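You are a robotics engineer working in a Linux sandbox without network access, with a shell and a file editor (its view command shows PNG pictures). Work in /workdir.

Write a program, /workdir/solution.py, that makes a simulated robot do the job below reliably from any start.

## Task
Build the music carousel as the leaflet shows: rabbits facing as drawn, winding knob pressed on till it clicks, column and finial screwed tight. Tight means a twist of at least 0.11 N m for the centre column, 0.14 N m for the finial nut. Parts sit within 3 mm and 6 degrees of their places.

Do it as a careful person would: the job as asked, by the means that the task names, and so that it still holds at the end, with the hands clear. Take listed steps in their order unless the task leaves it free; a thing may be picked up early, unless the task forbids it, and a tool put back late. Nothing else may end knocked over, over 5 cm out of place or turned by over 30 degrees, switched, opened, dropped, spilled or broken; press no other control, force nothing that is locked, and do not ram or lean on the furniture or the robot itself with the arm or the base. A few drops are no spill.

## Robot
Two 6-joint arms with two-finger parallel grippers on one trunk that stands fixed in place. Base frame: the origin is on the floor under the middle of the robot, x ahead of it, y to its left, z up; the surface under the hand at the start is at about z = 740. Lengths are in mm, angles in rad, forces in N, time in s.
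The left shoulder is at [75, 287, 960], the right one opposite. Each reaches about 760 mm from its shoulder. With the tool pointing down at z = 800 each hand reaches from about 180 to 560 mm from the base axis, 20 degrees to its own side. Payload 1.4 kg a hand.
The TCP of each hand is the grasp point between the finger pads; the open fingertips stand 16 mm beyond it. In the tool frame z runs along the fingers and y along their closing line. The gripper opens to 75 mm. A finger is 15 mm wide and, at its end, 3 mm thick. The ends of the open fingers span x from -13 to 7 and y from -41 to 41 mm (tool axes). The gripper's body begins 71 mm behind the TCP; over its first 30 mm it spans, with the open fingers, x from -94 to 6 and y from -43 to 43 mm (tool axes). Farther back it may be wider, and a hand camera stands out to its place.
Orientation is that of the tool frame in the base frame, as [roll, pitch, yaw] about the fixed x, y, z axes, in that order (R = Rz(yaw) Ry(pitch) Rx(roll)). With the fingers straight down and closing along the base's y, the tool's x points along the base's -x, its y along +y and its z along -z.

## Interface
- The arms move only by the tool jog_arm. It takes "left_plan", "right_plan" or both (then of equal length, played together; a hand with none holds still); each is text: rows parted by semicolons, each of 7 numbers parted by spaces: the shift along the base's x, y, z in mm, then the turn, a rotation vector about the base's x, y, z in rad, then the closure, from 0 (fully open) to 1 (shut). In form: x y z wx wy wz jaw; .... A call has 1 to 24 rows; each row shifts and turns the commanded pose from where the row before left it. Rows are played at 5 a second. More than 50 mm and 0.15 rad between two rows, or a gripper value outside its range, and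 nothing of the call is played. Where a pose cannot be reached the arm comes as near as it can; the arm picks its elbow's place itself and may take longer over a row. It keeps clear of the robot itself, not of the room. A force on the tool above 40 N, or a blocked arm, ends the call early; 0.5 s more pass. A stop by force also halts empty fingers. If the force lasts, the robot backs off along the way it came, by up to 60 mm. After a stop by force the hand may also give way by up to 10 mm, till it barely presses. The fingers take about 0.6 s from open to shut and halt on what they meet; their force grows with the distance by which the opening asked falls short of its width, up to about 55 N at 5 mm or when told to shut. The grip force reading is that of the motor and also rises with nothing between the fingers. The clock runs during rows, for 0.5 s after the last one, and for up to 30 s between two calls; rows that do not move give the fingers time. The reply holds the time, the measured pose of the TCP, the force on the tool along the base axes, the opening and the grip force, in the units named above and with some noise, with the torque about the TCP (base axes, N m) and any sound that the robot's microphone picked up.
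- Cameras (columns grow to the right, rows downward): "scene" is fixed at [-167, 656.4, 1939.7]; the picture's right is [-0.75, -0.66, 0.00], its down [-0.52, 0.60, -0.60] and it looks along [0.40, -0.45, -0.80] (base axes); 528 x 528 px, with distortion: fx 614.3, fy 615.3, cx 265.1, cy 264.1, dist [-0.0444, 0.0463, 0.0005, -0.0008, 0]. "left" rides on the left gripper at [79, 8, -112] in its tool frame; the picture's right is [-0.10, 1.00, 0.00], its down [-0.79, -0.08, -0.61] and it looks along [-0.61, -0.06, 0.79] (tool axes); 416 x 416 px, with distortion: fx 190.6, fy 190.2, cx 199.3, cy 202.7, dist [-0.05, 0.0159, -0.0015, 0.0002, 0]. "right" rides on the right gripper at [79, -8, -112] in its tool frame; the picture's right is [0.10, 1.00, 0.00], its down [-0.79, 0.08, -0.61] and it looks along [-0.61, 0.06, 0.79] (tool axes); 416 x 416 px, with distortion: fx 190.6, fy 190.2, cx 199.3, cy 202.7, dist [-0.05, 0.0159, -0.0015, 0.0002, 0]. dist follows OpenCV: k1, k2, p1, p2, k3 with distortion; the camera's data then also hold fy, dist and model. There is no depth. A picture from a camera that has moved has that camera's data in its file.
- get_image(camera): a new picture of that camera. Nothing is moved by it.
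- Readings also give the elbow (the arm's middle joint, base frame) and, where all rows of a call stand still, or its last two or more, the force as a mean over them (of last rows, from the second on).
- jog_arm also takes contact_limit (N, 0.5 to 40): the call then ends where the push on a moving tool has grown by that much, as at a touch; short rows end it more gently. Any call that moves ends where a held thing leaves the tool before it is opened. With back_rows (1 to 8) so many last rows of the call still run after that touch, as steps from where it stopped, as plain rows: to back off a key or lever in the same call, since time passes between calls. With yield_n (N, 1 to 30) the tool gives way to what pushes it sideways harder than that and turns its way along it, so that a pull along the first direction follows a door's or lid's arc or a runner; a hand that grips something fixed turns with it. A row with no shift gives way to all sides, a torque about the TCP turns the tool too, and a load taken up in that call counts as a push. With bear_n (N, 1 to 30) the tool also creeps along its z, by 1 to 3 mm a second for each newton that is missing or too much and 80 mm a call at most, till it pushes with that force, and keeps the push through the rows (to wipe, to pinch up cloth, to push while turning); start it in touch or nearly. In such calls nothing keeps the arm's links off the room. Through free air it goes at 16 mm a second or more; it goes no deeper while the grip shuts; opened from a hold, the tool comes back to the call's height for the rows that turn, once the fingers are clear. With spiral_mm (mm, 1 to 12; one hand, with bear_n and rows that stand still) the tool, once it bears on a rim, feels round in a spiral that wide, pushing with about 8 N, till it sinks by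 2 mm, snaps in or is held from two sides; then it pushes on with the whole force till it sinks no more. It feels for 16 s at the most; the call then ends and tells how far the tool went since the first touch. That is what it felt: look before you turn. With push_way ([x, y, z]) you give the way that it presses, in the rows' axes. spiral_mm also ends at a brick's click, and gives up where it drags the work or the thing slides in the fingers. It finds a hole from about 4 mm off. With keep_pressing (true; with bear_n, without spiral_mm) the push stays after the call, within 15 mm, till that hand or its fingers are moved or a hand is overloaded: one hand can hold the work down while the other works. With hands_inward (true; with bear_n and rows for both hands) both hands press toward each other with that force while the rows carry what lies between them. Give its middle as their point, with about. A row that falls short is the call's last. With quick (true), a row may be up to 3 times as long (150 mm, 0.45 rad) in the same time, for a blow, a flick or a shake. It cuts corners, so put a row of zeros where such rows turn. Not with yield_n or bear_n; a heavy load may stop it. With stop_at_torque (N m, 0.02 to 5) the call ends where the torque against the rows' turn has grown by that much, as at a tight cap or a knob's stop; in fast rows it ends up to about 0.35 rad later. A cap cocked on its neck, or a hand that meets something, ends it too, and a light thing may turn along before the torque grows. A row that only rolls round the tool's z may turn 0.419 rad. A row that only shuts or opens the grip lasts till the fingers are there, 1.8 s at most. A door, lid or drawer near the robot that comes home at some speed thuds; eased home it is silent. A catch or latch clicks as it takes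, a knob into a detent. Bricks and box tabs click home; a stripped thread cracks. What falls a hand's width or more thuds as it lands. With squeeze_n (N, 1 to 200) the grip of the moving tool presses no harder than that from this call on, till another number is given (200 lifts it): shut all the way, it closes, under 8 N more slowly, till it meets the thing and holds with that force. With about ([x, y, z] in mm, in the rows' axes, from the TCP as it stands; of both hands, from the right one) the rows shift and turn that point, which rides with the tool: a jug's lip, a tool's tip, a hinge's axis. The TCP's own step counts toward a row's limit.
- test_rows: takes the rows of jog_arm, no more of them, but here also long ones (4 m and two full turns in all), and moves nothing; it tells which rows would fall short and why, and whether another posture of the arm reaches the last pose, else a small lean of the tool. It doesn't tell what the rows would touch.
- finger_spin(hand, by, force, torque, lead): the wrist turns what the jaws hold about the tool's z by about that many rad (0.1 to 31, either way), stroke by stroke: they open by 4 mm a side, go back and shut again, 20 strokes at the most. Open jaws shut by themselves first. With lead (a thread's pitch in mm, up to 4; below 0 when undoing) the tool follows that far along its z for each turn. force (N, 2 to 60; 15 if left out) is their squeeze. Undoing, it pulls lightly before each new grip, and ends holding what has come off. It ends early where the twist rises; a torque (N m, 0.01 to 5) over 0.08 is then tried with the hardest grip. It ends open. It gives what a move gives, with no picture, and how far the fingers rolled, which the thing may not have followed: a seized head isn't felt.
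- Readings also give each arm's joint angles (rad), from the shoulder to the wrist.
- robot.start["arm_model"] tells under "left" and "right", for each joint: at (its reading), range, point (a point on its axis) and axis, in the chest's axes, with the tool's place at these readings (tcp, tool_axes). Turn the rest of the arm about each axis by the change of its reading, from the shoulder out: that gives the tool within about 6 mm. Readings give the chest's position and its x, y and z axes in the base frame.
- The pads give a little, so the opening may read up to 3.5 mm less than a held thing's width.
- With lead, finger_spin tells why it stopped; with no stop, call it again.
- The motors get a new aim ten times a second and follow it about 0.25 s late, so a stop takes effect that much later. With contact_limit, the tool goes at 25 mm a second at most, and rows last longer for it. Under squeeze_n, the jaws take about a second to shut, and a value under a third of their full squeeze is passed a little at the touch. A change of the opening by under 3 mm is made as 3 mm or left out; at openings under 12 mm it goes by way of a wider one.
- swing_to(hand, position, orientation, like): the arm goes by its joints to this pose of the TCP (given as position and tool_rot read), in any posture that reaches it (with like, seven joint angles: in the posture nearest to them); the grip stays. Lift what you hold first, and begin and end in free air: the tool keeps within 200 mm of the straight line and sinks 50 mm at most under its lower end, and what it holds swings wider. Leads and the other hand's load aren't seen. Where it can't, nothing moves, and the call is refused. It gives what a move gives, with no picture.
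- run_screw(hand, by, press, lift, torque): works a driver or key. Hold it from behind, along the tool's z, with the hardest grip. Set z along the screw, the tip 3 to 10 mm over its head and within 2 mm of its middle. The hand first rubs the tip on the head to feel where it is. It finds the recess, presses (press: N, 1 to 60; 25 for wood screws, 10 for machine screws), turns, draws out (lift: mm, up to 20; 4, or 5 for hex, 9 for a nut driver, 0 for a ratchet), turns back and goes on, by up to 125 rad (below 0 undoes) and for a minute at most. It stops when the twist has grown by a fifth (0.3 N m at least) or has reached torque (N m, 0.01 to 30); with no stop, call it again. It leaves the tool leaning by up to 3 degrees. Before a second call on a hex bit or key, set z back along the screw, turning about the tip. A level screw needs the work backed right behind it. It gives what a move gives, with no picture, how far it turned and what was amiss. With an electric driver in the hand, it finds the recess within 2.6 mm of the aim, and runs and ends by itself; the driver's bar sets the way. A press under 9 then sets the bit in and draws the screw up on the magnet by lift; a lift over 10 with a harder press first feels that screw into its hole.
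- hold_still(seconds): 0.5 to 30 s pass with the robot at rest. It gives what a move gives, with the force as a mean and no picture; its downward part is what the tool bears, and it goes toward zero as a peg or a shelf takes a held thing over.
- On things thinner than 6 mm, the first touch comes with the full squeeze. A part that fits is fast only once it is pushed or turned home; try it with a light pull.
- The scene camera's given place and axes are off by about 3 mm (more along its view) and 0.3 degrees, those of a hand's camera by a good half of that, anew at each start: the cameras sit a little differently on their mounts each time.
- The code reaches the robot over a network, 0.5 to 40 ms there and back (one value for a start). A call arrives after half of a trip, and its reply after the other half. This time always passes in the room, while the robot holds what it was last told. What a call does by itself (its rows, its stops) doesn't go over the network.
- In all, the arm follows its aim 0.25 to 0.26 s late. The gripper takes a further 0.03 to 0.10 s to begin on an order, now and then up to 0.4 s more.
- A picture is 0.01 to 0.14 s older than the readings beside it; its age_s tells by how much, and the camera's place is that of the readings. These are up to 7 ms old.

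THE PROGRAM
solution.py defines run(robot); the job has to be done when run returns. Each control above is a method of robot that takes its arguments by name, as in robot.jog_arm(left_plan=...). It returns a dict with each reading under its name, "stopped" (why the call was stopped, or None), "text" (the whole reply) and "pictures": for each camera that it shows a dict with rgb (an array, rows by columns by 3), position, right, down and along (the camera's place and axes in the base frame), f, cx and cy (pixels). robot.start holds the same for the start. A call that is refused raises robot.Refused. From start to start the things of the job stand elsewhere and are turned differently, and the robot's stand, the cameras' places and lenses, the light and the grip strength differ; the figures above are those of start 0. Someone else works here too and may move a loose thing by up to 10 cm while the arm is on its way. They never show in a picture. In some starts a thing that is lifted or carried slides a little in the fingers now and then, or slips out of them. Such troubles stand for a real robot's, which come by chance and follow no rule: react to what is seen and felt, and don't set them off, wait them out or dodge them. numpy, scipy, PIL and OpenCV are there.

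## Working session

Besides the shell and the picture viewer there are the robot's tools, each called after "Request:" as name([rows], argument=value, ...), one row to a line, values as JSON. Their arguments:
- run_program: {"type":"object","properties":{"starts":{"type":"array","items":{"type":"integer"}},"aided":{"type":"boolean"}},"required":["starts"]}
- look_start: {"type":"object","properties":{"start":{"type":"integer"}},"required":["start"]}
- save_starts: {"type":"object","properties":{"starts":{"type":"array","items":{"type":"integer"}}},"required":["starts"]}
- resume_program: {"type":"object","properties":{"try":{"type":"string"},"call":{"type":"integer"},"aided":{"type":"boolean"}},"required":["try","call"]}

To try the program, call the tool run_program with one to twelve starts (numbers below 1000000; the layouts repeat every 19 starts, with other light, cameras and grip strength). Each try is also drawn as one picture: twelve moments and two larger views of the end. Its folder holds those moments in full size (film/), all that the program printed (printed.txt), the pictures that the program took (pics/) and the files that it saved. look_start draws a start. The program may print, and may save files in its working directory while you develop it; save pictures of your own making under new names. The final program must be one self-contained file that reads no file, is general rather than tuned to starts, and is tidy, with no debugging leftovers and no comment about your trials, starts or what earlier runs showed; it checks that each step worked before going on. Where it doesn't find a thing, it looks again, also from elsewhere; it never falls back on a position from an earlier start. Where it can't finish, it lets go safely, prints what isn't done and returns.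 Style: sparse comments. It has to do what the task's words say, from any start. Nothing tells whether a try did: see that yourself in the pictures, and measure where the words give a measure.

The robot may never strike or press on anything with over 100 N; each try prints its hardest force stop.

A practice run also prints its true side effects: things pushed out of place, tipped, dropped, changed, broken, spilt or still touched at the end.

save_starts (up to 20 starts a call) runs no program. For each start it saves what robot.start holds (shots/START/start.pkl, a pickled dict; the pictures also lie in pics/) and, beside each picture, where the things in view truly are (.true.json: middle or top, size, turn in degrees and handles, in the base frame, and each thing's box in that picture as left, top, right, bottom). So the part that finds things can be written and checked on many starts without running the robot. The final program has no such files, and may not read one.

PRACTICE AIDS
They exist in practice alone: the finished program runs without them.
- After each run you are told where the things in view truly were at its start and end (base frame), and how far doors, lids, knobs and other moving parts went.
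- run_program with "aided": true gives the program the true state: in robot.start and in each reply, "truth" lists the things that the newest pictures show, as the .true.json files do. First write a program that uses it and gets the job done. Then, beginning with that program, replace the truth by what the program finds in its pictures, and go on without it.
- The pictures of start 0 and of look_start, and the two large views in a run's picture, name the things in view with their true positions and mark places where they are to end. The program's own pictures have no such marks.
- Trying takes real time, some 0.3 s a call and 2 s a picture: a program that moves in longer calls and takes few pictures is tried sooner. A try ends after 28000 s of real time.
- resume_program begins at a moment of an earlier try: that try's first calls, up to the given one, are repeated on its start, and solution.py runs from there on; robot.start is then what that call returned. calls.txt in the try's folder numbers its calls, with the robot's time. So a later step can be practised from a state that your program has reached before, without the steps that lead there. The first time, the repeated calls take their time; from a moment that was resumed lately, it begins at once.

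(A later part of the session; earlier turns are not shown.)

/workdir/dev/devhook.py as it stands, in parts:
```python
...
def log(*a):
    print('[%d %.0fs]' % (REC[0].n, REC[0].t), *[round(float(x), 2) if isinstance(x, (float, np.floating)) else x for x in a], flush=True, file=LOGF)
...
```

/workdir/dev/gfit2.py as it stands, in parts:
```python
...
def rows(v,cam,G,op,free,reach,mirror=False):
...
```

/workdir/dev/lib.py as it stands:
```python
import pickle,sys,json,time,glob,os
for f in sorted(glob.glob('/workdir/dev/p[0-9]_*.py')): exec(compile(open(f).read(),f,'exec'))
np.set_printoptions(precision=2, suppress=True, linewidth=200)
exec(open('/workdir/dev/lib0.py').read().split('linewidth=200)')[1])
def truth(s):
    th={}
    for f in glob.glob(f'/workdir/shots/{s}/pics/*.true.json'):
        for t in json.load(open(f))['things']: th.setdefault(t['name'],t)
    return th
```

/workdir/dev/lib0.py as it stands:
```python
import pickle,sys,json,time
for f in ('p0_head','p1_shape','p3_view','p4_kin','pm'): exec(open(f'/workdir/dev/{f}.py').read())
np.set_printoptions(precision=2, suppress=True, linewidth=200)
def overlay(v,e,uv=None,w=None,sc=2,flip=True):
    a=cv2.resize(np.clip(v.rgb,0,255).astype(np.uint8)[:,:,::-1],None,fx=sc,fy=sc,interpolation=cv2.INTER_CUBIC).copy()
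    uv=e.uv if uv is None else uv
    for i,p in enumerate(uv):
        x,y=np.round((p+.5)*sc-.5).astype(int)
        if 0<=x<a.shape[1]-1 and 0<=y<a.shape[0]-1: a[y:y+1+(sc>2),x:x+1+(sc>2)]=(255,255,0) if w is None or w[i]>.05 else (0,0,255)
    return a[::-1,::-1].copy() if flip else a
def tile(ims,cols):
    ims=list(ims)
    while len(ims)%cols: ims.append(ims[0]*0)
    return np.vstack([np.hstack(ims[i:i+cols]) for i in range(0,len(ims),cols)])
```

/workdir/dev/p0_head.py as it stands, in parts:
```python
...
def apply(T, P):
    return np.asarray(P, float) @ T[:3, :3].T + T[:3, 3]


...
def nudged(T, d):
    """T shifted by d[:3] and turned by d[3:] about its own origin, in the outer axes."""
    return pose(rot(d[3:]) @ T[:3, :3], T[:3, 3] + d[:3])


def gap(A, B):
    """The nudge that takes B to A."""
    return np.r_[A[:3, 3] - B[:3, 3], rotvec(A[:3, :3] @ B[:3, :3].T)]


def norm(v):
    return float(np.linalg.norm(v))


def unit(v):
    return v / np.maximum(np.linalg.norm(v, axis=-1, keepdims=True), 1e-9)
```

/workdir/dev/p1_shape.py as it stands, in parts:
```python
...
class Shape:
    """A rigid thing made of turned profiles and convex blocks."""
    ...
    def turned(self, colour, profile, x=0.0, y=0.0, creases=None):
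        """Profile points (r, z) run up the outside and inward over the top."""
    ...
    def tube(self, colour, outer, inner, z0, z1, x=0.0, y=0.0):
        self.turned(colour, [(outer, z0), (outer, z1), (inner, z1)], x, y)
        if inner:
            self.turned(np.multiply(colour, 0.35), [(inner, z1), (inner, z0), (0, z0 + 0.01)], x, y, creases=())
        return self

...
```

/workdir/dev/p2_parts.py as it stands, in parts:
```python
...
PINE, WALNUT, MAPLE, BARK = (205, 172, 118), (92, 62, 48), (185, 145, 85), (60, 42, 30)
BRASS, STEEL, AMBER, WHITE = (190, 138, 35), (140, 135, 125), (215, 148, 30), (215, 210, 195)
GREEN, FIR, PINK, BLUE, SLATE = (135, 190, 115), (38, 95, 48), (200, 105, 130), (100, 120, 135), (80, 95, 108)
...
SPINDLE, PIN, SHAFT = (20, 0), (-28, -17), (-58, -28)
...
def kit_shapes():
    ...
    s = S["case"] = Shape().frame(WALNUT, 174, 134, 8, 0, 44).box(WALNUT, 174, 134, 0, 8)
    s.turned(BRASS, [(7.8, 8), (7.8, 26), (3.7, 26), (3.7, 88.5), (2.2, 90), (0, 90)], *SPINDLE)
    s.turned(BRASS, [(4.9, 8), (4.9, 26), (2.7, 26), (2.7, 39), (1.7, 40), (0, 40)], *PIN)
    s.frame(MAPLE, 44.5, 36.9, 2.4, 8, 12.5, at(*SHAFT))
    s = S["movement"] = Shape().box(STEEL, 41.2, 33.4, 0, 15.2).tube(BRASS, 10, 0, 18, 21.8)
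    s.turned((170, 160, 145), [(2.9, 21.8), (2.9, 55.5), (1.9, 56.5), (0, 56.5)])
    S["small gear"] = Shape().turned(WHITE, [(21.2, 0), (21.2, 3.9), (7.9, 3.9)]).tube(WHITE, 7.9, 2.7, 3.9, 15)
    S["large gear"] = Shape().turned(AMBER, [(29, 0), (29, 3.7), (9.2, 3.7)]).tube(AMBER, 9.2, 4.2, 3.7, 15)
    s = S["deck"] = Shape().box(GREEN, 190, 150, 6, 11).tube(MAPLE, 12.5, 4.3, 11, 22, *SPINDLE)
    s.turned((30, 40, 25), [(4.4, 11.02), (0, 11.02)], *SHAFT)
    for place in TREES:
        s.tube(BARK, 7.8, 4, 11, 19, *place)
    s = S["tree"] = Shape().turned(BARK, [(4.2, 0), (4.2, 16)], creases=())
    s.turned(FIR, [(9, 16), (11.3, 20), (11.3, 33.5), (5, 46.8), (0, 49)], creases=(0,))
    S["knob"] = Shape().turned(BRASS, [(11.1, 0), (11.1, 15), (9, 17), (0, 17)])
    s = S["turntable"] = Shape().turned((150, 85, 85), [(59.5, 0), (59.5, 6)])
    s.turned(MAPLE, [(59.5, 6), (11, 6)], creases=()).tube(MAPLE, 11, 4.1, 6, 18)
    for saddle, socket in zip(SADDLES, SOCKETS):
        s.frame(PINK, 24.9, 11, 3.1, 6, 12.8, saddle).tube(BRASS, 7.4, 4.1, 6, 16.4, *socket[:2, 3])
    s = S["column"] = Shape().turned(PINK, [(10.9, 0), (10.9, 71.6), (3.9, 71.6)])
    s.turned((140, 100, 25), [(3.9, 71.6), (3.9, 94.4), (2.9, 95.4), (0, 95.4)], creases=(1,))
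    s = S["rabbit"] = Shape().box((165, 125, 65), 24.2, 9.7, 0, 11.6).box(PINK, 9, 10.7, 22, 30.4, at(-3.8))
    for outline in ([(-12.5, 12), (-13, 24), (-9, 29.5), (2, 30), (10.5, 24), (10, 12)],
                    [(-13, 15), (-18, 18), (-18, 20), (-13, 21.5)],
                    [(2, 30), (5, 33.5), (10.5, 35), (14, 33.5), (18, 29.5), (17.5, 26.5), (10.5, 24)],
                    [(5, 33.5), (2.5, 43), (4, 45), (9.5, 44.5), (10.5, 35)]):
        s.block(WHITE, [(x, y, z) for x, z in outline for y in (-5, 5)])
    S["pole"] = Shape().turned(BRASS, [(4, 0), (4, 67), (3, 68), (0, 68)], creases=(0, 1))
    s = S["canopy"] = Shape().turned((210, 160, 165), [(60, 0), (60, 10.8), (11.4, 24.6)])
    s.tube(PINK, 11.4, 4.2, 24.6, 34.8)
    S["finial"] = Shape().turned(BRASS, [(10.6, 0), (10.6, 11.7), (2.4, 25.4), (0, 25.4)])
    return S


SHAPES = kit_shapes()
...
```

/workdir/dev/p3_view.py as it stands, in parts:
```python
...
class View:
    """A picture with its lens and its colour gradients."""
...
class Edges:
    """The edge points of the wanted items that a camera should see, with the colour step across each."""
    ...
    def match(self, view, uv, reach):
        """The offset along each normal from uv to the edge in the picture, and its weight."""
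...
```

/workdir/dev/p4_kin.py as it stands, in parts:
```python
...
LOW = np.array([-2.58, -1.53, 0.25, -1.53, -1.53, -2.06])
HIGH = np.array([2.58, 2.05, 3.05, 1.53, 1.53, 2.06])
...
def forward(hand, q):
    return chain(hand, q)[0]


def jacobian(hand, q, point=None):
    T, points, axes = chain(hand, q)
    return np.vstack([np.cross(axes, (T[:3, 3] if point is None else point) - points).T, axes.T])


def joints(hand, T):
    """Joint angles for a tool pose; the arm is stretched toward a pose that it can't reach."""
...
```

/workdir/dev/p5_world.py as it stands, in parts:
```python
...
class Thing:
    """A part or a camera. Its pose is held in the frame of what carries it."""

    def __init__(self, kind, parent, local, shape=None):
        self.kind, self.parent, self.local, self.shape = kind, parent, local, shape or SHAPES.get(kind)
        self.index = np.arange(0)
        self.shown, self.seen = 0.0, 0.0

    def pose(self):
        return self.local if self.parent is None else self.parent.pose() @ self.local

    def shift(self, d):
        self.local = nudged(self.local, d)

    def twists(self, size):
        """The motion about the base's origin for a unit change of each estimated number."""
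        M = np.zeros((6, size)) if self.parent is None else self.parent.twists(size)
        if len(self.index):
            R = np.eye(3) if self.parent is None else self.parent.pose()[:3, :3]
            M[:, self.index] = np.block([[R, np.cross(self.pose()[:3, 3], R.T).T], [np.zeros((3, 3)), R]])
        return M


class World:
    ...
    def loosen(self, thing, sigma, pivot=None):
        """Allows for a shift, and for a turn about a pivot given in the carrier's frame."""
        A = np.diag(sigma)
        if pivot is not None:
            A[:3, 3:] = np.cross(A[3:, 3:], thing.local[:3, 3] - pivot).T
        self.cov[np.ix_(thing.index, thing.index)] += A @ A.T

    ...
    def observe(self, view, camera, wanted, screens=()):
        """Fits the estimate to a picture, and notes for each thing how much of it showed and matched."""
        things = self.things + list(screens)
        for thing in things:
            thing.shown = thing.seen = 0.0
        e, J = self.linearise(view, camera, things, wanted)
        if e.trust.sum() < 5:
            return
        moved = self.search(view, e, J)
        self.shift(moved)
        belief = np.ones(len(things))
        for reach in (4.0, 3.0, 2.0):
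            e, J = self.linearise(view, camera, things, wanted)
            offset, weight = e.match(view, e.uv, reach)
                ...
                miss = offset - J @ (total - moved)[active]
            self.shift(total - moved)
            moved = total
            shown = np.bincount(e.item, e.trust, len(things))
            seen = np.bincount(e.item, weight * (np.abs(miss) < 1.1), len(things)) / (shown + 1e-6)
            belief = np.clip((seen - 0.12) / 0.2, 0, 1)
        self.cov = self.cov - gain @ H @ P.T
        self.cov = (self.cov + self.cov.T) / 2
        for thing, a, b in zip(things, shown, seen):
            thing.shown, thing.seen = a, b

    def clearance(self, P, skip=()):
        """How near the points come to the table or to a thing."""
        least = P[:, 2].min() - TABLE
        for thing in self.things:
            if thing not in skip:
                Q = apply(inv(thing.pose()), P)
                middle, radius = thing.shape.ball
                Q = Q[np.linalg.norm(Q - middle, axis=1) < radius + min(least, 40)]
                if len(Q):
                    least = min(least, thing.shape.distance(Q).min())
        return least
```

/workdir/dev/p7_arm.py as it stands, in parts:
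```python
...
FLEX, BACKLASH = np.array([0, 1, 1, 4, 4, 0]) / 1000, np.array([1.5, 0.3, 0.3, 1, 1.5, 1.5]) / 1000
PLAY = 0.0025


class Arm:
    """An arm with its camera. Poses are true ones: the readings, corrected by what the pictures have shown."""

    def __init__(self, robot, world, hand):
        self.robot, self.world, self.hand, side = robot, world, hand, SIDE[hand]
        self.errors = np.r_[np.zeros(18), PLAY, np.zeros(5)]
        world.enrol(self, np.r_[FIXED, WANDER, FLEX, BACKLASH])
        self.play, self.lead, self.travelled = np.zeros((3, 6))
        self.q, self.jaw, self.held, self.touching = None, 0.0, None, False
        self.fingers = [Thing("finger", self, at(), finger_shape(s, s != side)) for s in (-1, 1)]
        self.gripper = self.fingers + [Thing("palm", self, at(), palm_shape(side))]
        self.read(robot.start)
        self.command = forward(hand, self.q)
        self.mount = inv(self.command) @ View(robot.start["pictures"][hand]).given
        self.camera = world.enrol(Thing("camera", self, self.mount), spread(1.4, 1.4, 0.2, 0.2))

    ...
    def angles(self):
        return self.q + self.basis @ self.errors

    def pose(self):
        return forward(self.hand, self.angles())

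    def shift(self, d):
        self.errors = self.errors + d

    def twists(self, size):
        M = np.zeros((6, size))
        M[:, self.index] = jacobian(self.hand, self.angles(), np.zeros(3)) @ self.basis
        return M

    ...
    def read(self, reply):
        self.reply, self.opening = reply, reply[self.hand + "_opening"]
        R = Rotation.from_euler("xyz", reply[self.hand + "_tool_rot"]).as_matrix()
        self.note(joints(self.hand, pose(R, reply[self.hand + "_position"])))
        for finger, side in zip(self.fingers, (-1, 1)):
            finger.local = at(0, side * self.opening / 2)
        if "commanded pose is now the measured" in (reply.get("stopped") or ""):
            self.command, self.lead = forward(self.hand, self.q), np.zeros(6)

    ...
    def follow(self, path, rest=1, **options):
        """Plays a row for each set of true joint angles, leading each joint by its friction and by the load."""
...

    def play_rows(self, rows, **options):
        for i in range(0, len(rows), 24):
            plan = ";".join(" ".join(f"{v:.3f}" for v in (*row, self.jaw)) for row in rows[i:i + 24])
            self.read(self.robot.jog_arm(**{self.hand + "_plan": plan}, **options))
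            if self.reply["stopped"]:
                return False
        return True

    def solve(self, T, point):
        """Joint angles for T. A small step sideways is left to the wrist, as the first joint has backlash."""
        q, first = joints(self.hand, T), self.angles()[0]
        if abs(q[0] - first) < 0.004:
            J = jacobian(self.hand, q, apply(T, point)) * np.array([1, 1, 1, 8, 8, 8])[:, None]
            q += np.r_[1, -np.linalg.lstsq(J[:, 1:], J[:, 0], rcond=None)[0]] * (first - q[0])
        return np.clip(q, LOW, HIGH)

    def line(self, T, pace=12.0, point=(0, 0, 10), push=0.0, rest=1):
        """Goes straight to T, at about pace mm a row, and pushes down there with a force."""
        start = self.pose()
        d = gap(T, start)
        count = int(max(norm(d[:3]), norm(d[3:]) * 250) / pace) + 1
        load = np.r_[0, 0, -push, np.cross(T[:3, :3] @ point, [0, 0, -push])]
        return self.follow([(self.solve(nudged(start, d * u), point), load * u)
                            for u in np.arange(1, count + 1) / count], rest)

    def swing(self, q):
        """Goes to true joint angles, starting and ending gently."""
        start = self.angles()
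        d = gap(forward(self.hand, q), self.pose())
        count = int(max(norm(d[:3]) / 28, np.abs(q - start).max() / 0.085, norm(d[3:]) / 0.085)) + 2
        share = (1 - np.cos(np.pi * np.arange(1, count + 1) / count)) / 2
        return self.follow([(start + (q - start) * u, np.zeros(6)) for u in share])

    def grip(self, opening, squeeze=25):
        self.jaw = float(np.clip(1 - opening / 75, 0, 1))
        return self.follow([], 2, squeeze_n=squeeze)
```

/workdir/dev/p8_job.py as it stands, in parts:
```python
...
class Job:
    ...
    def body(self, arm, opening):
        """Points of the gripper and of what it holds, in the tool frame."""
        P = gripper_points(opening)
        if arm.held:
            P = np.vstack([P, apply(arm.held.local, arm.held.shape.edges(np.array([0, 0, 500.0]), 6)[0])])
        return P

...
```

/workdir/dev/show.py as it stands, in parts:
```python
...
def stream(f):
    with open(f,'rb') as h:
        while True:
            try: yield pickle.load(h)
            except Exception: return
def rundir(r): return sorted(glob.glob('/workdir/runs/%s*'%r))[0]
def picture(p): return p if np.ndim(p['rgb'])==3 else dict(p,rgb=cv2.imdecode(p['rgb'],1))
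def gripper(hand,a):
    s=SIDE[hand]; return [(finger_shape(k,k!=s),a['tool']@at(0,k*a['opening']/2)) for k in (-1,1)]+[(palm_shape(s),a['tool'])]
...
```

```bash
cd /workdir && python - <<'E'
import re
f='dev/p2_parts.py'; s=open(f).read()
s=s.replace('.tube(MAPLE, 12.5, 4.3, 11, 22, *SPINDLE)','.tube(MAPLE, 12.9, 4.3, 11, 22, *SPINDLE)')
s=s.replace('(11.1, 15), (9, 17), (0, 17)','(11.1, 15.4), (9.7, 17), (0, 17)')
s=s.replace('[(59.5, 0), (59.5, 6)]','[(58.1, 0), (58.1, 6)]').replace('[(59.5, 6), (11, 6)]','[(58.1, 6), (11, 6)]')
s=s.replace('tube(BRASS, 7.4, 4.1, 6, 16.4,','tube(BRASS, 7.1, 3.9, 6, 16.4,')
s=s.replace('[(4, 0), (4, 67), (3, 68), (0, 68)]','[(3.55, 0), (3.55, 67.2), (2.8, 68), (0, 68)]')
s=s.replace('(11.4, 24.6)])','(11.2, 24.6)])').replace('s.tube(PINK, 11.4,','s.tube(PINK, 11.2,')
s=s.replace('[(10.6, 0), (10.6, 11.7), (2.4, 25.4), (0, 25.4)]','[(10.3, 0), (10.3, 11.7), (2.4, 25.4), (0, 25.4)]')
s=s.replace('''    s = S["column"] = Shape().turned(PINK, [(10.9, 0), (10.9, 71.6), (3.9, 71.6)])
''','''    s = S["column"] = Shape().turned(PINK, [(10.9, 58.5), (10.9, 71.6), (3.9, 71.6)])
    bands = (0, 11.5, 18.5, 31.5, 38.5, 51.5, 58.5)
    for k in range(6):
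        s.turned(WHITE if k % 2 else PINK, [(10.9, bands[k]), (10.9, bands[k + 1])], creases=(0,))
''')
open(f,'w').write(s)
E
cat > /tmp/b.py <<'E'
import sys; sys.argv=['x']
exec(open('/workdir/dev/show.py').read().split("if __name__")[0])
data=[]
for r in ('014','015','019','020'):
    d=rundir(r); obs={o[0]:o for o in stream(d+'/obs.pkl')}; calls={c[0]:c for c in stream(d+'/calls.pkl') if c[0] in obs}
    for n in sorted(obs)[::3]:
        _,hand,before,cam,st,dt=obs[n]
        if hand=='scene': continue
        items=[(SHAPES[k],T) for k,T,_,_ in st['things']]; m=len(items)
        v=View(picture(calls[n][3]['pictures'][hand])); items+=gripper(hand,st['arms'][hand])
        data.append((n,v,Edges(v,cam,items,range(m),2.5),st,cam))
import copy as cp
for fac,lim in ((1,0),(0.5,0.3),(0.25,0.3),(0,0.3),(0.25,0.5)):
    R={}
    for n,v,e0,st,cam in data:
        e=cp.copy(e0); s=e0.way*e0.size[:,None]; ch=np.linalg.norm(s[:,1:],axis=1)
        s[:,0]*=np.where(ch>lim,fac,1); e.way=unit(s); e.size=np.linalg.norm(s,axis=1)
        off,w=e.match(v,e.uv,2)
        off2,w2=e.match(v,e.uv+np.array([7,5]),2)
        for k in np.unique(e.item):
            m=e.item==k
            if e.trust[m].sum()>8 and norm(st['things'][k][1][:3,3]-cam[:3,3])<260:
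                R.setdefault(st['things'][k][0],[]).append([(w[m]*(abs(off[m])<1.1)).sum()/e.trust[m].sum(),(w2[m]*(abs(off2[m])<1.1)).sum()/e.trust[m].sum()])
    print(fac,lim,' '.join('%s %.2f/%.2f/%.2f'%(k[:6],np.mean(a,0)[0],np.percentile(np.array(a)[:,0],10),np.mean(a,0)[1]) for k,a in sorted(R.items())))
E
python /tmp/b.py; python dev/refine.py column,turntable,pole,canopy,finial 019 020
```

```text
1 0 base t 0.90/0.86/0.06 canopy 0.78/0.62/0.10 case 0.71/0.33/0.20 column 0.69/0.52/0.06 deck 0.91/0.82/0.06 finial 0.81/0.69/0.11 knob 0.78/0.68/0.06 moveme 0.38/0.24/0.01 pole 0.86/0.57/0.06 rabbit 0.48/0.17/0.06 top tr 0.82/0.79/0.06 tree 0.85/0.73/0.06 turnta 0.56/0.45/0.06
0.5 0.3 base t 0.87/0.81/0.04 canopy 0.68/0.57/0.09 case 0.71/0.33/0.21 column 0.66/0.54/0.05 deck 0.90/0.82/0.05 finial 0.79/0.67/0.10 knob 0.80/0.70/0.06 moveme 0.37/0.23/0.01 pole 0.88/0.67/0.06 rabbit 0.44/0.15/0.05 top tr 0.80/0.77/0.05 tree 0.86/0.76/0.07 turnta 0.55/0.46/0.06
0.25 0.3 base t 0.83/0.75/0.03 canopy 0.59/0.51/0.09 case 0.71/0.33/0.13 column 0.63/0.54/0.05 deck 0.85/0.75/0.04 finial 0.78/0.66/0.10 knob 0.80/0.70/0.06 moveme 0.35/0.22/0.01 pole 0.88/0.72/0.06 rabbit 0.38/0.12/0.04 top tr 0.77/0.73/0.05 tree 0.81/0.62/0.07 turnta 0.55/0.47/0.06
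0 0.3 base t 0.77/0.64/0.04 canopy 0.52/0.45/0.08 case 0.70/0.33/0.06 column 0.59/0.47/0.04 deck 0.75/0.63/0.03 finial 0.77/0.66/0.10 knob 0.81/0.71/0.06 moveme 0.31/0.18/0.00 pole 0.87/0.75/0.06 rabbit 0.30/0.11/0.04 top tr 0.71/0.64/0.05 tree 0.32/0.02/0.07 turnta 0.55/0.47/0.07
0.25 0.5 base t 0.83/0.75/0.03 canopy 0.61/0.55/0.09 case 0.71/0.33/0.13 column 0.63/0.54/0.05 deck 0.85/0.75/0.04 finial 0.78/0.66/0.10 knob 0.80/0.70/0.06 moveme 0.36/0.23/0.01 pole 0.88/0.69/0.06 rabbit 0.41/0.12/0.04 top tr 0.77/0.73/0.05 tree 0.82/0.64/0.06 turnta 0.56/0.47/0.06
('canopy', 'circle', 4.2, 34.8) n 164 trust 0.97 seen 0.98 dr,dz [0.01 0.02]
('canopy', 'circle', 11.2, 24.6) n 418 trust 0.99 seen 0.81 dr,dz [0.14 0.01]
('canopy', 'circle', 11.2, 34.8) n 367 trust 0.71 seen 0.57 dr,dz [0.26 0.  ]
('canopy', 'circle', 60, 0) n 685 trust 0.86 seen 0.53 dr,dz [-0.25 -0.27]
('canopy', 'circle', 60, 10.8) n 1757 trust 0.78 seen 0.89 dr,dz [0.03 0.03]
('canopy', 'side', 4.2, 34.8, 4.2, 24.6) n 14 trust 1.00 seen 1.00 dr,dz [-0.17  0.  ]
('canopy', 'side', 11.2, 24.6, 11.2, 34.8) n 82 trust 0.82 seen 0.65 dr,dz [ 0.09 -0.  ]
('canopy', 'side', 60, 0, 60, 10.8) n 111 trust 0.91 seen 0.85 dr,dz [-0.04  0.  ]
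('canopy', 'side', 60, 10.8, 11.2, 24.6) n 27 trust 0.31 seen 0.29 dr,dz [-0.09 -0.  ]
('column', 'circle', 3.9, 71.6) n 235 trust 0.99 seen 0.93 dr,dz [-0.06  0.74]
('column', 'circle', 3.9, 94.4) n 326 trust 0.67 seen 0.84 dr,dz [ 0.05 -0.04]
('column', 'circle', 10.9, 0) n 525 trust 0.72 seen 0.34 dr,dz [-0.19 -0.54]
('column', 'circle', 10.9, 11.5) n 593 trust 0.71 seen 0.62 dr,dz [0.31 0.12]
('column', 'circle', 10.9, 18.5) n 587 trust 0.76 seen 0.71 dr,dz [ 0.02 -0.45]
('column', 'circle', 10.9, 31.5) n 625 trust 0.73 seen 0.72 dr,dz [0.35 0.13]
('column', 'circle', 10.9, 38.5) n 617 trust 0.79 seen 0.80 dr,dz [-0.06 -0.58]
('column', 'circle', 10.9, 51.5) n 572 trust 0.76 seen 0.76 dr,dz [0.33 0.1 ]
('column', 'circle', 10.9, 58.5) n 546 trust 0.82 seen 0.87 dr,dz [ 0.01 -0.56]
('column', 'circle', 10.9, 71.6) n 828 trust 0.72 seen 0.77 dr,dz [ 0.07 -0.21]
('column', 'side', 3.9, 71.6, 3.9, 94.4) n 589 trust 0.96 seen 0.94 dr,dz [-0. -0.]
('column', 'side', 3.9, 94.4, 2.9, 95.4) n 20 trust 0.96 seen 1.00 dr,dz [0.11 0.  ]
('column', 'side', 10.9, 0, 10.9, 11.5) n 274 trust 0.67 seen 0.23 dr,dz [-0. -0.]
('column', 'side', 10.9, 11.5, 10.9, 18.5) n 196 trust 0.81 seen 0.34 dr,dz [0.08 0.  ]
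('column', 'side', 10.9, 18.5, 10.9, 31.5) n 347 trust 0.64 seen 0.45 dr,dz [0.02 0.  ]
('column', 'side', 10.9, 31.5, 10.9, 38.5) n 196 trust 0.72 seen 0.33 dr,dz [-0.23  0.  ]
('column', 'side', 10.9, 38.5, 10.9, 51.5) n 370 trust 0.70 seen 0.47 dr,dz [-0.02  0.  ]
('column', 'side', 10.9, 51.5, 10.9, 58.5) n 191 trust 0.74 seen 0.42 dr,dz [-0.09 -0.  ]
('column', 'side', 10.9, 58.5, 10.9, 71.6) n 339 trust 0.77 seen 0.77 dr,dz [-0.07 -0.  ]
('finial', 'circle', 2.4, 25.4) n 75 trust 0.46 seen 0.88 dr,dz [-0.25  0.45]
('finial', 'circle', 10.3, 0) n 126 trust 0.99 seen 0.78 dr,dz [-0.04 -0.96]
('finial', 'circle', 10.3, 11.7) n 229 trust 0.70 seen 0.87 dr,dz [ 0.37 -0.44]
('finial', 'side', 10.3, 0, 10.3, 11.7) n 96 trust 0.95 seen 0.90 dr,dz [0. 0.]
('finial', 'side', 10.3, 11.7, 2.4, 25.4) n 64 trust 0.99 seen 1.00 dr,dz [0.05 0.  ]
('pole', 'circle', 3.55, 0) n 97 trust 0.65 seen 0.53 dr,dz [-0.56 -0.31]
('pole', 'circle', 3.55, 67.2) n 932 trust 0.66 seen 0.82 dr,dz [ 0.27 -0.25]
('pole', 'side', 3.55, 0, 3.55, 67.2) n 4377 trust 0.89 seen 0.87 dr,dz [ 0.11 -0.  ]
('pole', 'side', 3.55, 67.2, 2.8, 68) n 79 trust 0.89 seen 0.92 dr,dz [0.01 0.  ]
('turntable', 'circle', 3.9, 16.4) n 995 trust 0.76 seen 0.22 dr,dz [ 0.18 -0.47]
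('turntable', 'circle', 7.1, 6) n 1027 trust 0.88 seen 0.57 dr,dz [-0.33 -0.65]
('turntable', 'circle', 7.1, 16.4) n 1856 trust 0.66 seen 0.41 dr,dz [-0.27  0.22]
('turntable', 'circle', 11, 6) n 209 trust 0.56 seen 0.50 dr,dz [-0.06 -0.22]
('turntable', 'circle', 11, 18) n 33 trust 0.26 seen 0.55 dr,dz [-0.88  0.2 ]
('turntable', 'circle', 58.1, 0) n 1440 trust 0.73 seen 0.42 dr,dz [ 0.43 -1.45]
('turntable', 'circle', 58.1, 6) n 3301 trust 0.80 seen 0.81 dr,dz [ 0.06 -0.13]
('turntable', 'side', 3.9, 16.4, 3.9, 6) n 128 trust 0.62 seen 0.27 dr,dz [0.45 0.  ]
('turntable', 'side', 7.1, 6, 7.1, 16.4) n 749 trust 0.85 seen 0.50 dr,dz [-0.13  0.  ]
('turntable', 'side', 11, 6, 11, 18) n 35 trust 0.45 seen 0.76 dr,dz [-0.93  0.  ]
('turntable', 'side', 58.1, 0, 58.1, 6) n 112 trust 0.98 seen 0.97 dr,dz [ 0.24 -0.  ]
```

```bash
cd /workdir && python - <<'E'
f='dev/p2_parts.py'; s=open(f).read()
s=s.replace('[(10.9, 58.5), (10.9, 71.6), (3.9, 71.6)]','[(10.9, 58), (10.9, 71.6), (3.9, 71.6)]').replace('(0, 11.5, 18.5, 31.5, 38.5, 51.5, 58.5)','(0, 12, 18, 32, 38, 52, 58)')
s=s.replace('[(3.55, 0), (3.55, 67.2), (2.8, 68), (0, 68)]','[(3.6, 0), (3.6, 67.2), (2.8, 68), (0, 68)]')
open(f,'w').write(s)
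E
cat > /tmp/c.py <<'E'
exec(open('/workdir/dev/lib.py').read())
kit=('case','tray','carousel','rabbit','pole','tree','gear','knob','movement','column','canopy','finial')
for s in range(19):
    th=truth(s)
    print(s,' | '.join('%s (%d %d) %d'%(n.split()[0][:5],*t['centre'][:2],t.get('yaw',0)) for n,t in sorted(th.items()) if 'case' in n or 'tray' in n), '||', [(n,[int(v) for v in t.get('centre',t.get('top'))],[int(v) for v in t['size']]) for n,t in th.items() if not any(k in n for k in kit)])
E
python /tmp/c.py; ls shots
```

```text
0 music (549 12) -64 || []
1 music (525 95) -83 || []
2 music (530 33) -91 || []
3 music (525 40) -94 || []
4 music (552 11) -93 || []
5 music (560 14) -103 || []
6 music (560 26) -78 || []
7 music (552 13) -80 || []
8 music (448 -321) -74 || []
9 music (538 32) -86 || []
10 music (525 5) -90 || []
11 music (529 20) -87 || []
12 music (466 -312) -110 || []
13 music (433 -323) -103 || []
14 music (556 27) -86 || []
15 music (528 46) -96 || []
16 music (456 -311) -102 || []
17 music (546 37) -97 || []
18 music (530 14) -90 || []
0
1
10
100
101
102
103
104
105
106
107
108
109
11
110
111
112
113
114
115
116
117
118
12
13
14
15
16
17
18
2
3
4
5
6
7
8
9
```

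```bash
cd /workdir && python - <<'E'
import cv2,numpy as np,glob
ims=[]
for s in range(19):
    f=glob.glob(f'shots/{s}/pics/*scene.png')[0]; a=cv2.resize(cv2.imread(f),(380,380)); cv2.putText(a,str(s),(5,20),0,0.7,(0,255,255),2); ims.append(a)
ims.append(ims[0]*0)
cv2.imwrite('v/a.png',np.vstack([np.hstack(ims[i:i+5]) for i in range(0,20,5)]))
E
```

```text
(no output)
```

View /workdir/v/a.png

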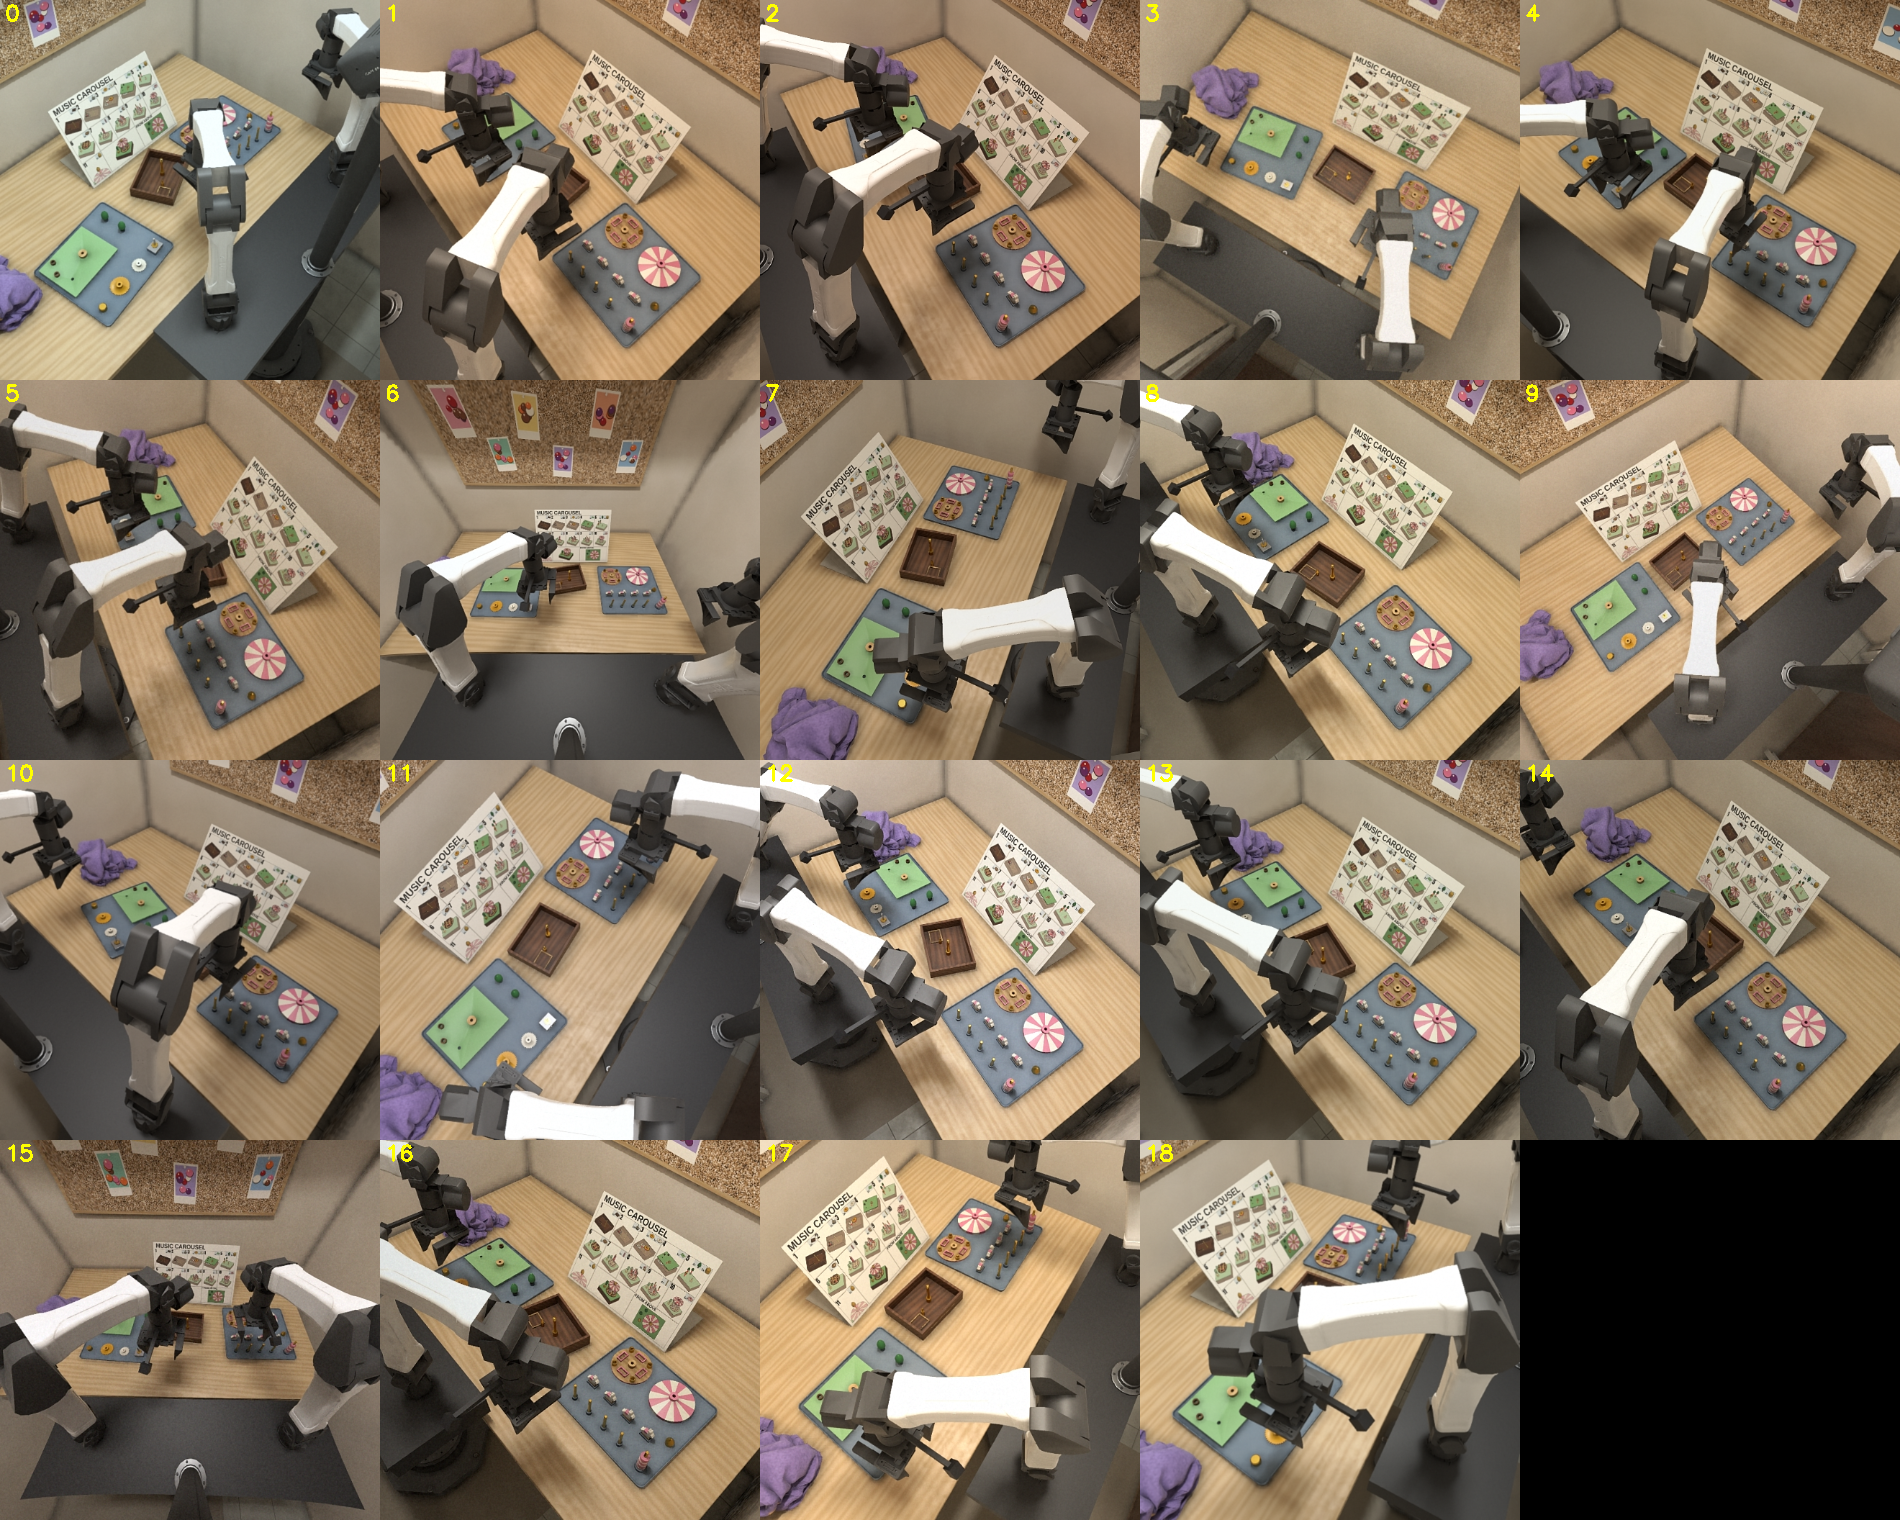

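```bash
cd /workdir && cp -r dev /tmp/dev_ctx3 && python - <<'E'
f='dev/p5_world.py'; s=open(f).read()
s=s.replace('''    def shift(self, d):
        self.local = nudged(self.local, d)

''','''    def shift(self, d):
        self.local = nudged(self.local, d)

    def rides_on(self, other):
        return self is other or isinstance(self.parent, Thing) and self.parent.rides_on(other)

''')
s=s.replace('''        for thing in things:
            thing.shown = thing.seen = 0.0
        e, J''','''        for thing in wanted:
            thing.shown = thing.seen = 0.0
        e, J''')
s=s.replace('''        for thing, a, b in zip(things, shown, seen):
            thing.shown, thing.seen = a, b
''','''        for thing, a, b in zip(things, shown, seen):
            if thing in wanted:
                thing.shown, thing.seen = a, b

    def family(self, body):
        return [thing for thing in self.things if thing.rides_on(body)]

    def matched(self, body):
        """How much edge of a thing and its load the last picture should have shown, and the share that it did."""
        shown, seen = np.array([(t.shown, t.shown * t.seen) for t in self.family(body)]).sum(0)
        return shown, seen / (shown + 3)

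    def save(self):
        return self.cov.copy(), [{name: getattr(node, name) for name in node.ESTIMATES} for node in self.nodes]

    def restore(self, saved):
        self.cov = saved[0].copy()
        for node, values in zip(self.nodes, saved[1]):
            vars(node).update(values)

    def recheck(self, view, camera, screens, body, sigma, gain, pivot=None):
        """Tries whether a thing has moved by about sigma, and keeps that if the picture fits better by gain."""
        saved, before, was = self.save(), self.matched(body)[1], body.local
        self.loosen(body, sigma, pivot)
        self.observe(view, camera, self.family(body), screens)
        better = self.matched(body)[1] > max(before + gain, 0.3)
        if better:
            log("  moved", body.kind, before, self.matched(body)[1], gap(body.local, was) * [1, 1, 1, 57, 57, 57])
        else:
            self.restore(saved)
        return better
''')
s=s.replace('''    """A part or a camera. Its pose is held in the frame of what carries it."""
''','''    """A part or a camera. Its pose is held in the frame of what carries it."""
    ESTIMATES = ("parent", "local", "shown", "seen")
''')
open(f,'w').write(s)

f='dev/p7_arm.py'; s=open(f).read()
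s=s.replace('''PLAY = 0.0025

''','''PLAY = 0.0025
PADS = (0, 0, 10)


class Trouble(Exception):
    pass

''')
s=s.replace('''have shown."""

    def __init__''','''have shown."""
    ESTIMATES = ("errors",)

    def __init__''')
s=s.replace('''        self.q, self.jaw, self.held, self.touching = None, 0.0, None, False
''','''        self.q, self.jaw, self.held, self.touching, self.clicked = None, 0.0, None, False, False
''')
s=s.replace('''        if "commanded pose is now''','''        self.clicked |= any(line.startswith("heard") and ("snap" in line or "click" in line)
                            for line in reply["text"].splitlines())
        if "commanded pose is now''')
a=s.index('    def play_rows')
s=s[:a]+'''    def play_rows(self, rows, **options):
        for i in range(0, len(rows), 24):
            plan = ";".join(" ".join(f"{v:.3f}" for v in (*row, self.jaw)) for row in rows[i:i + 24])
            self.read(self.robot.jog_arm(**{self.hand + "_plan": plan}, **options))
            if self.reply["stopped"]:
                self.command, self.lead = forward(self.hand, self.q), np.zeros(6)
                if "stop_at_torque" in options:
                    return False
                raise Trouble(f"the {self.hand} arm was stopped: {self.reply['stopped']}")
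        return True

    def solve(self, T, point):
        """Joint angles for T. A small step sideways is left to the wrist, as the first joint has backlash."""
        q, first = joints(self.hand, T), self.angles()[0]
        if abs(q[0] - first) < 0.004:
            J = jacobian(self.hand, q, apply(T, point)) * np.array([1, 1, 1, 8, 8, 8])[:, None]
            q += np.r_[1, -np.linalg.lstsq(J[:, 1:], J[:, 0], rcond=None)[0]] * (first - q[0])
        return np.clip(q, LOW, HIGH)

    def straight(self, start, T, pace, point=PADS, push=0.0):
        """A straight path at about pace mm a row, which ends pushing down with a force."""
        d = gap(T, start)
        count = int(max(norm(d[:3]), norm(d[3:]) * 250) / pace) + 1
        load = np.r_[0, 0, -push, np.cross(T[:3, :3] @ point, [0, 0, -push])]
        return [(self.solve(nudged(start, d * u), point), load * u) for u in np.arange(1, count + 1) / count]

    def arc(self, a, b):
        """A path between two sets of joint angles that starts and ends gently."""
        d = gap(forward(self.hand, b), forward(self.hand, a))
        count = int(max(norm(d[:3]) / 28, np.abs(b - a).max() / 0.085, norm(d[3:]) / 0.085)) + 2
        return [(a + (b - a) * u, np.zeros(6)) for u in (1 - np.cos(np.pi * np.arange(1, count + 1) / count)) / 2]

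    def line(self, T, pace=12.0, point=PADS, push=0.0, rest=1):
        self.follow(self.straight(self.pose(), T, pace, point, push), rest)

    def relax(self):
        self.touching = False
        self.line(self.pose())

    def grip(self, opening, squeeze=25):
        self.jaw = float(np.clip(1 - opening / 75, 0, 1))
        self.follow([], 2, squeeze_n=squeeze)

    def twist(self):
        """The mean torque about the vertical that the resting tool bears."""
        readings = []
        for _ in range(3):
            self.read(self.robot.hold_still(seconds=0.5))
            readings.append(self.reply[self.hand + "_moment"][2])
        return np.mean(readings)
'''
open(f,'w').write(s)
E
grep -h "stopped\|heard" -r runs/0*/printed.txt runs/0*/log.txt 2>/dev/null | cut -c1-330 | sort | uniq | head -20; python - <<'E'
import pickle,glob
def stream(f):
    with open(f,'rb') as h:
        while True:
            try: yield pickle.load(h)
            except Exception: return
seen=set()
for f in sorted(glob.glob('/workdir/runs/*/calls.pkl')):
    for c in stream(f):
        r=c[3]
        if r.get('stopped') or c[1] not in seen:
            seen.add(c[1]); print(f[14:24],c[0],c[1],{k:v for k,v in c[2].items() if 'plan' not in k},r.get('stopped'),[k for k in r if not k.startswith(('left','right'))])
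E
```

```text
[ 317.4 -334.2  757.3] 709.0 [  12.73  133.6     0.     31.57 -236.58   -9.31   12.05] [-10.89, -0.81, 39.09] [0.02, 0.02, -0.01] stopped in row 4 (right hand): the force on the tool passed its limit at 40 N (the readings are from after the stop); the commanded pose is now the measured one
[340 434s] >> jog_arm None ['heard: snap']
[442 682s] >> finger_spin the arm has no room for the strokes ['fingers rolled: 0.052', 'strokes: 3', 'stopped: the arm has no room for the strokes']
dict_keys(['stopped', 'text', 'taken', 'truth', 'pictures']) taken
dict_keys(['stopped', 'text', 'time_s', 'left_position', 'left_tool_rot', 'left_contact_force', 'left_mean force', 'left_moment', 'left_opening', 'left_grasp_force', 'left_joint angles', 'left_elbow', 'right_position', 'right_tool_rot', 'right_contact_force', 'right_mean force', 'right_moment', 'right_opening', 'right_grasp_forc
{'stopped': None, 'text': 'right hand would fall short: row 1 (row 1: joint 4 at its end (1 is at the shoulder); short by 121.0 mm and 0.0 rad; no clear posture reaches the last pose from here; it does with the tool turned by [0.175, -0.489, 0.0] rad about the base axes)', 'right hand would fall short': 'row 1 (row 1: joint 4 at
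008_start0 0 start {} None ['stopped', 'text', 'time_s', 'chest position', 'chest axes', 'truth', 'pictures', 'arm_model']
008_start0 1 jog_arm {} None ['stopped', 'text', 'time_s', 'chest position', 'chest axes', 'truth', 'pictures']
008_start0 3 get_image {'camera': 'scene'} None ['stopped', 'text', 'taken', 'truth', 'pictures']
016_start0 439 finger_spin {'hand': 'right', 'by': 12, 'force': 15, 'torque': 0.16, 'lead': 1.5} None ['stopped', 'text', 'time_s', 'chest position', 'chest axes', 'fingers rolled', 'strokes', 'truth', 'pictures']
016_start0 442 finger_spin {'hand': 'right', 'by': 12, 'force': 15, 'torque': 0.16, 'lead': 1.5} the arm has no room for the strokes ['stopped', 'text', 'time_s', 'chest position', 'chest axes', 'fingers rolled', 'strokes', 'truth', 'pictures']
018_start0 519 hold_still {'seconds': 0.5} None ['stopped', 'text', 'time_s', 'chest position', 'chest axes', 'truth', 'pictures']
```

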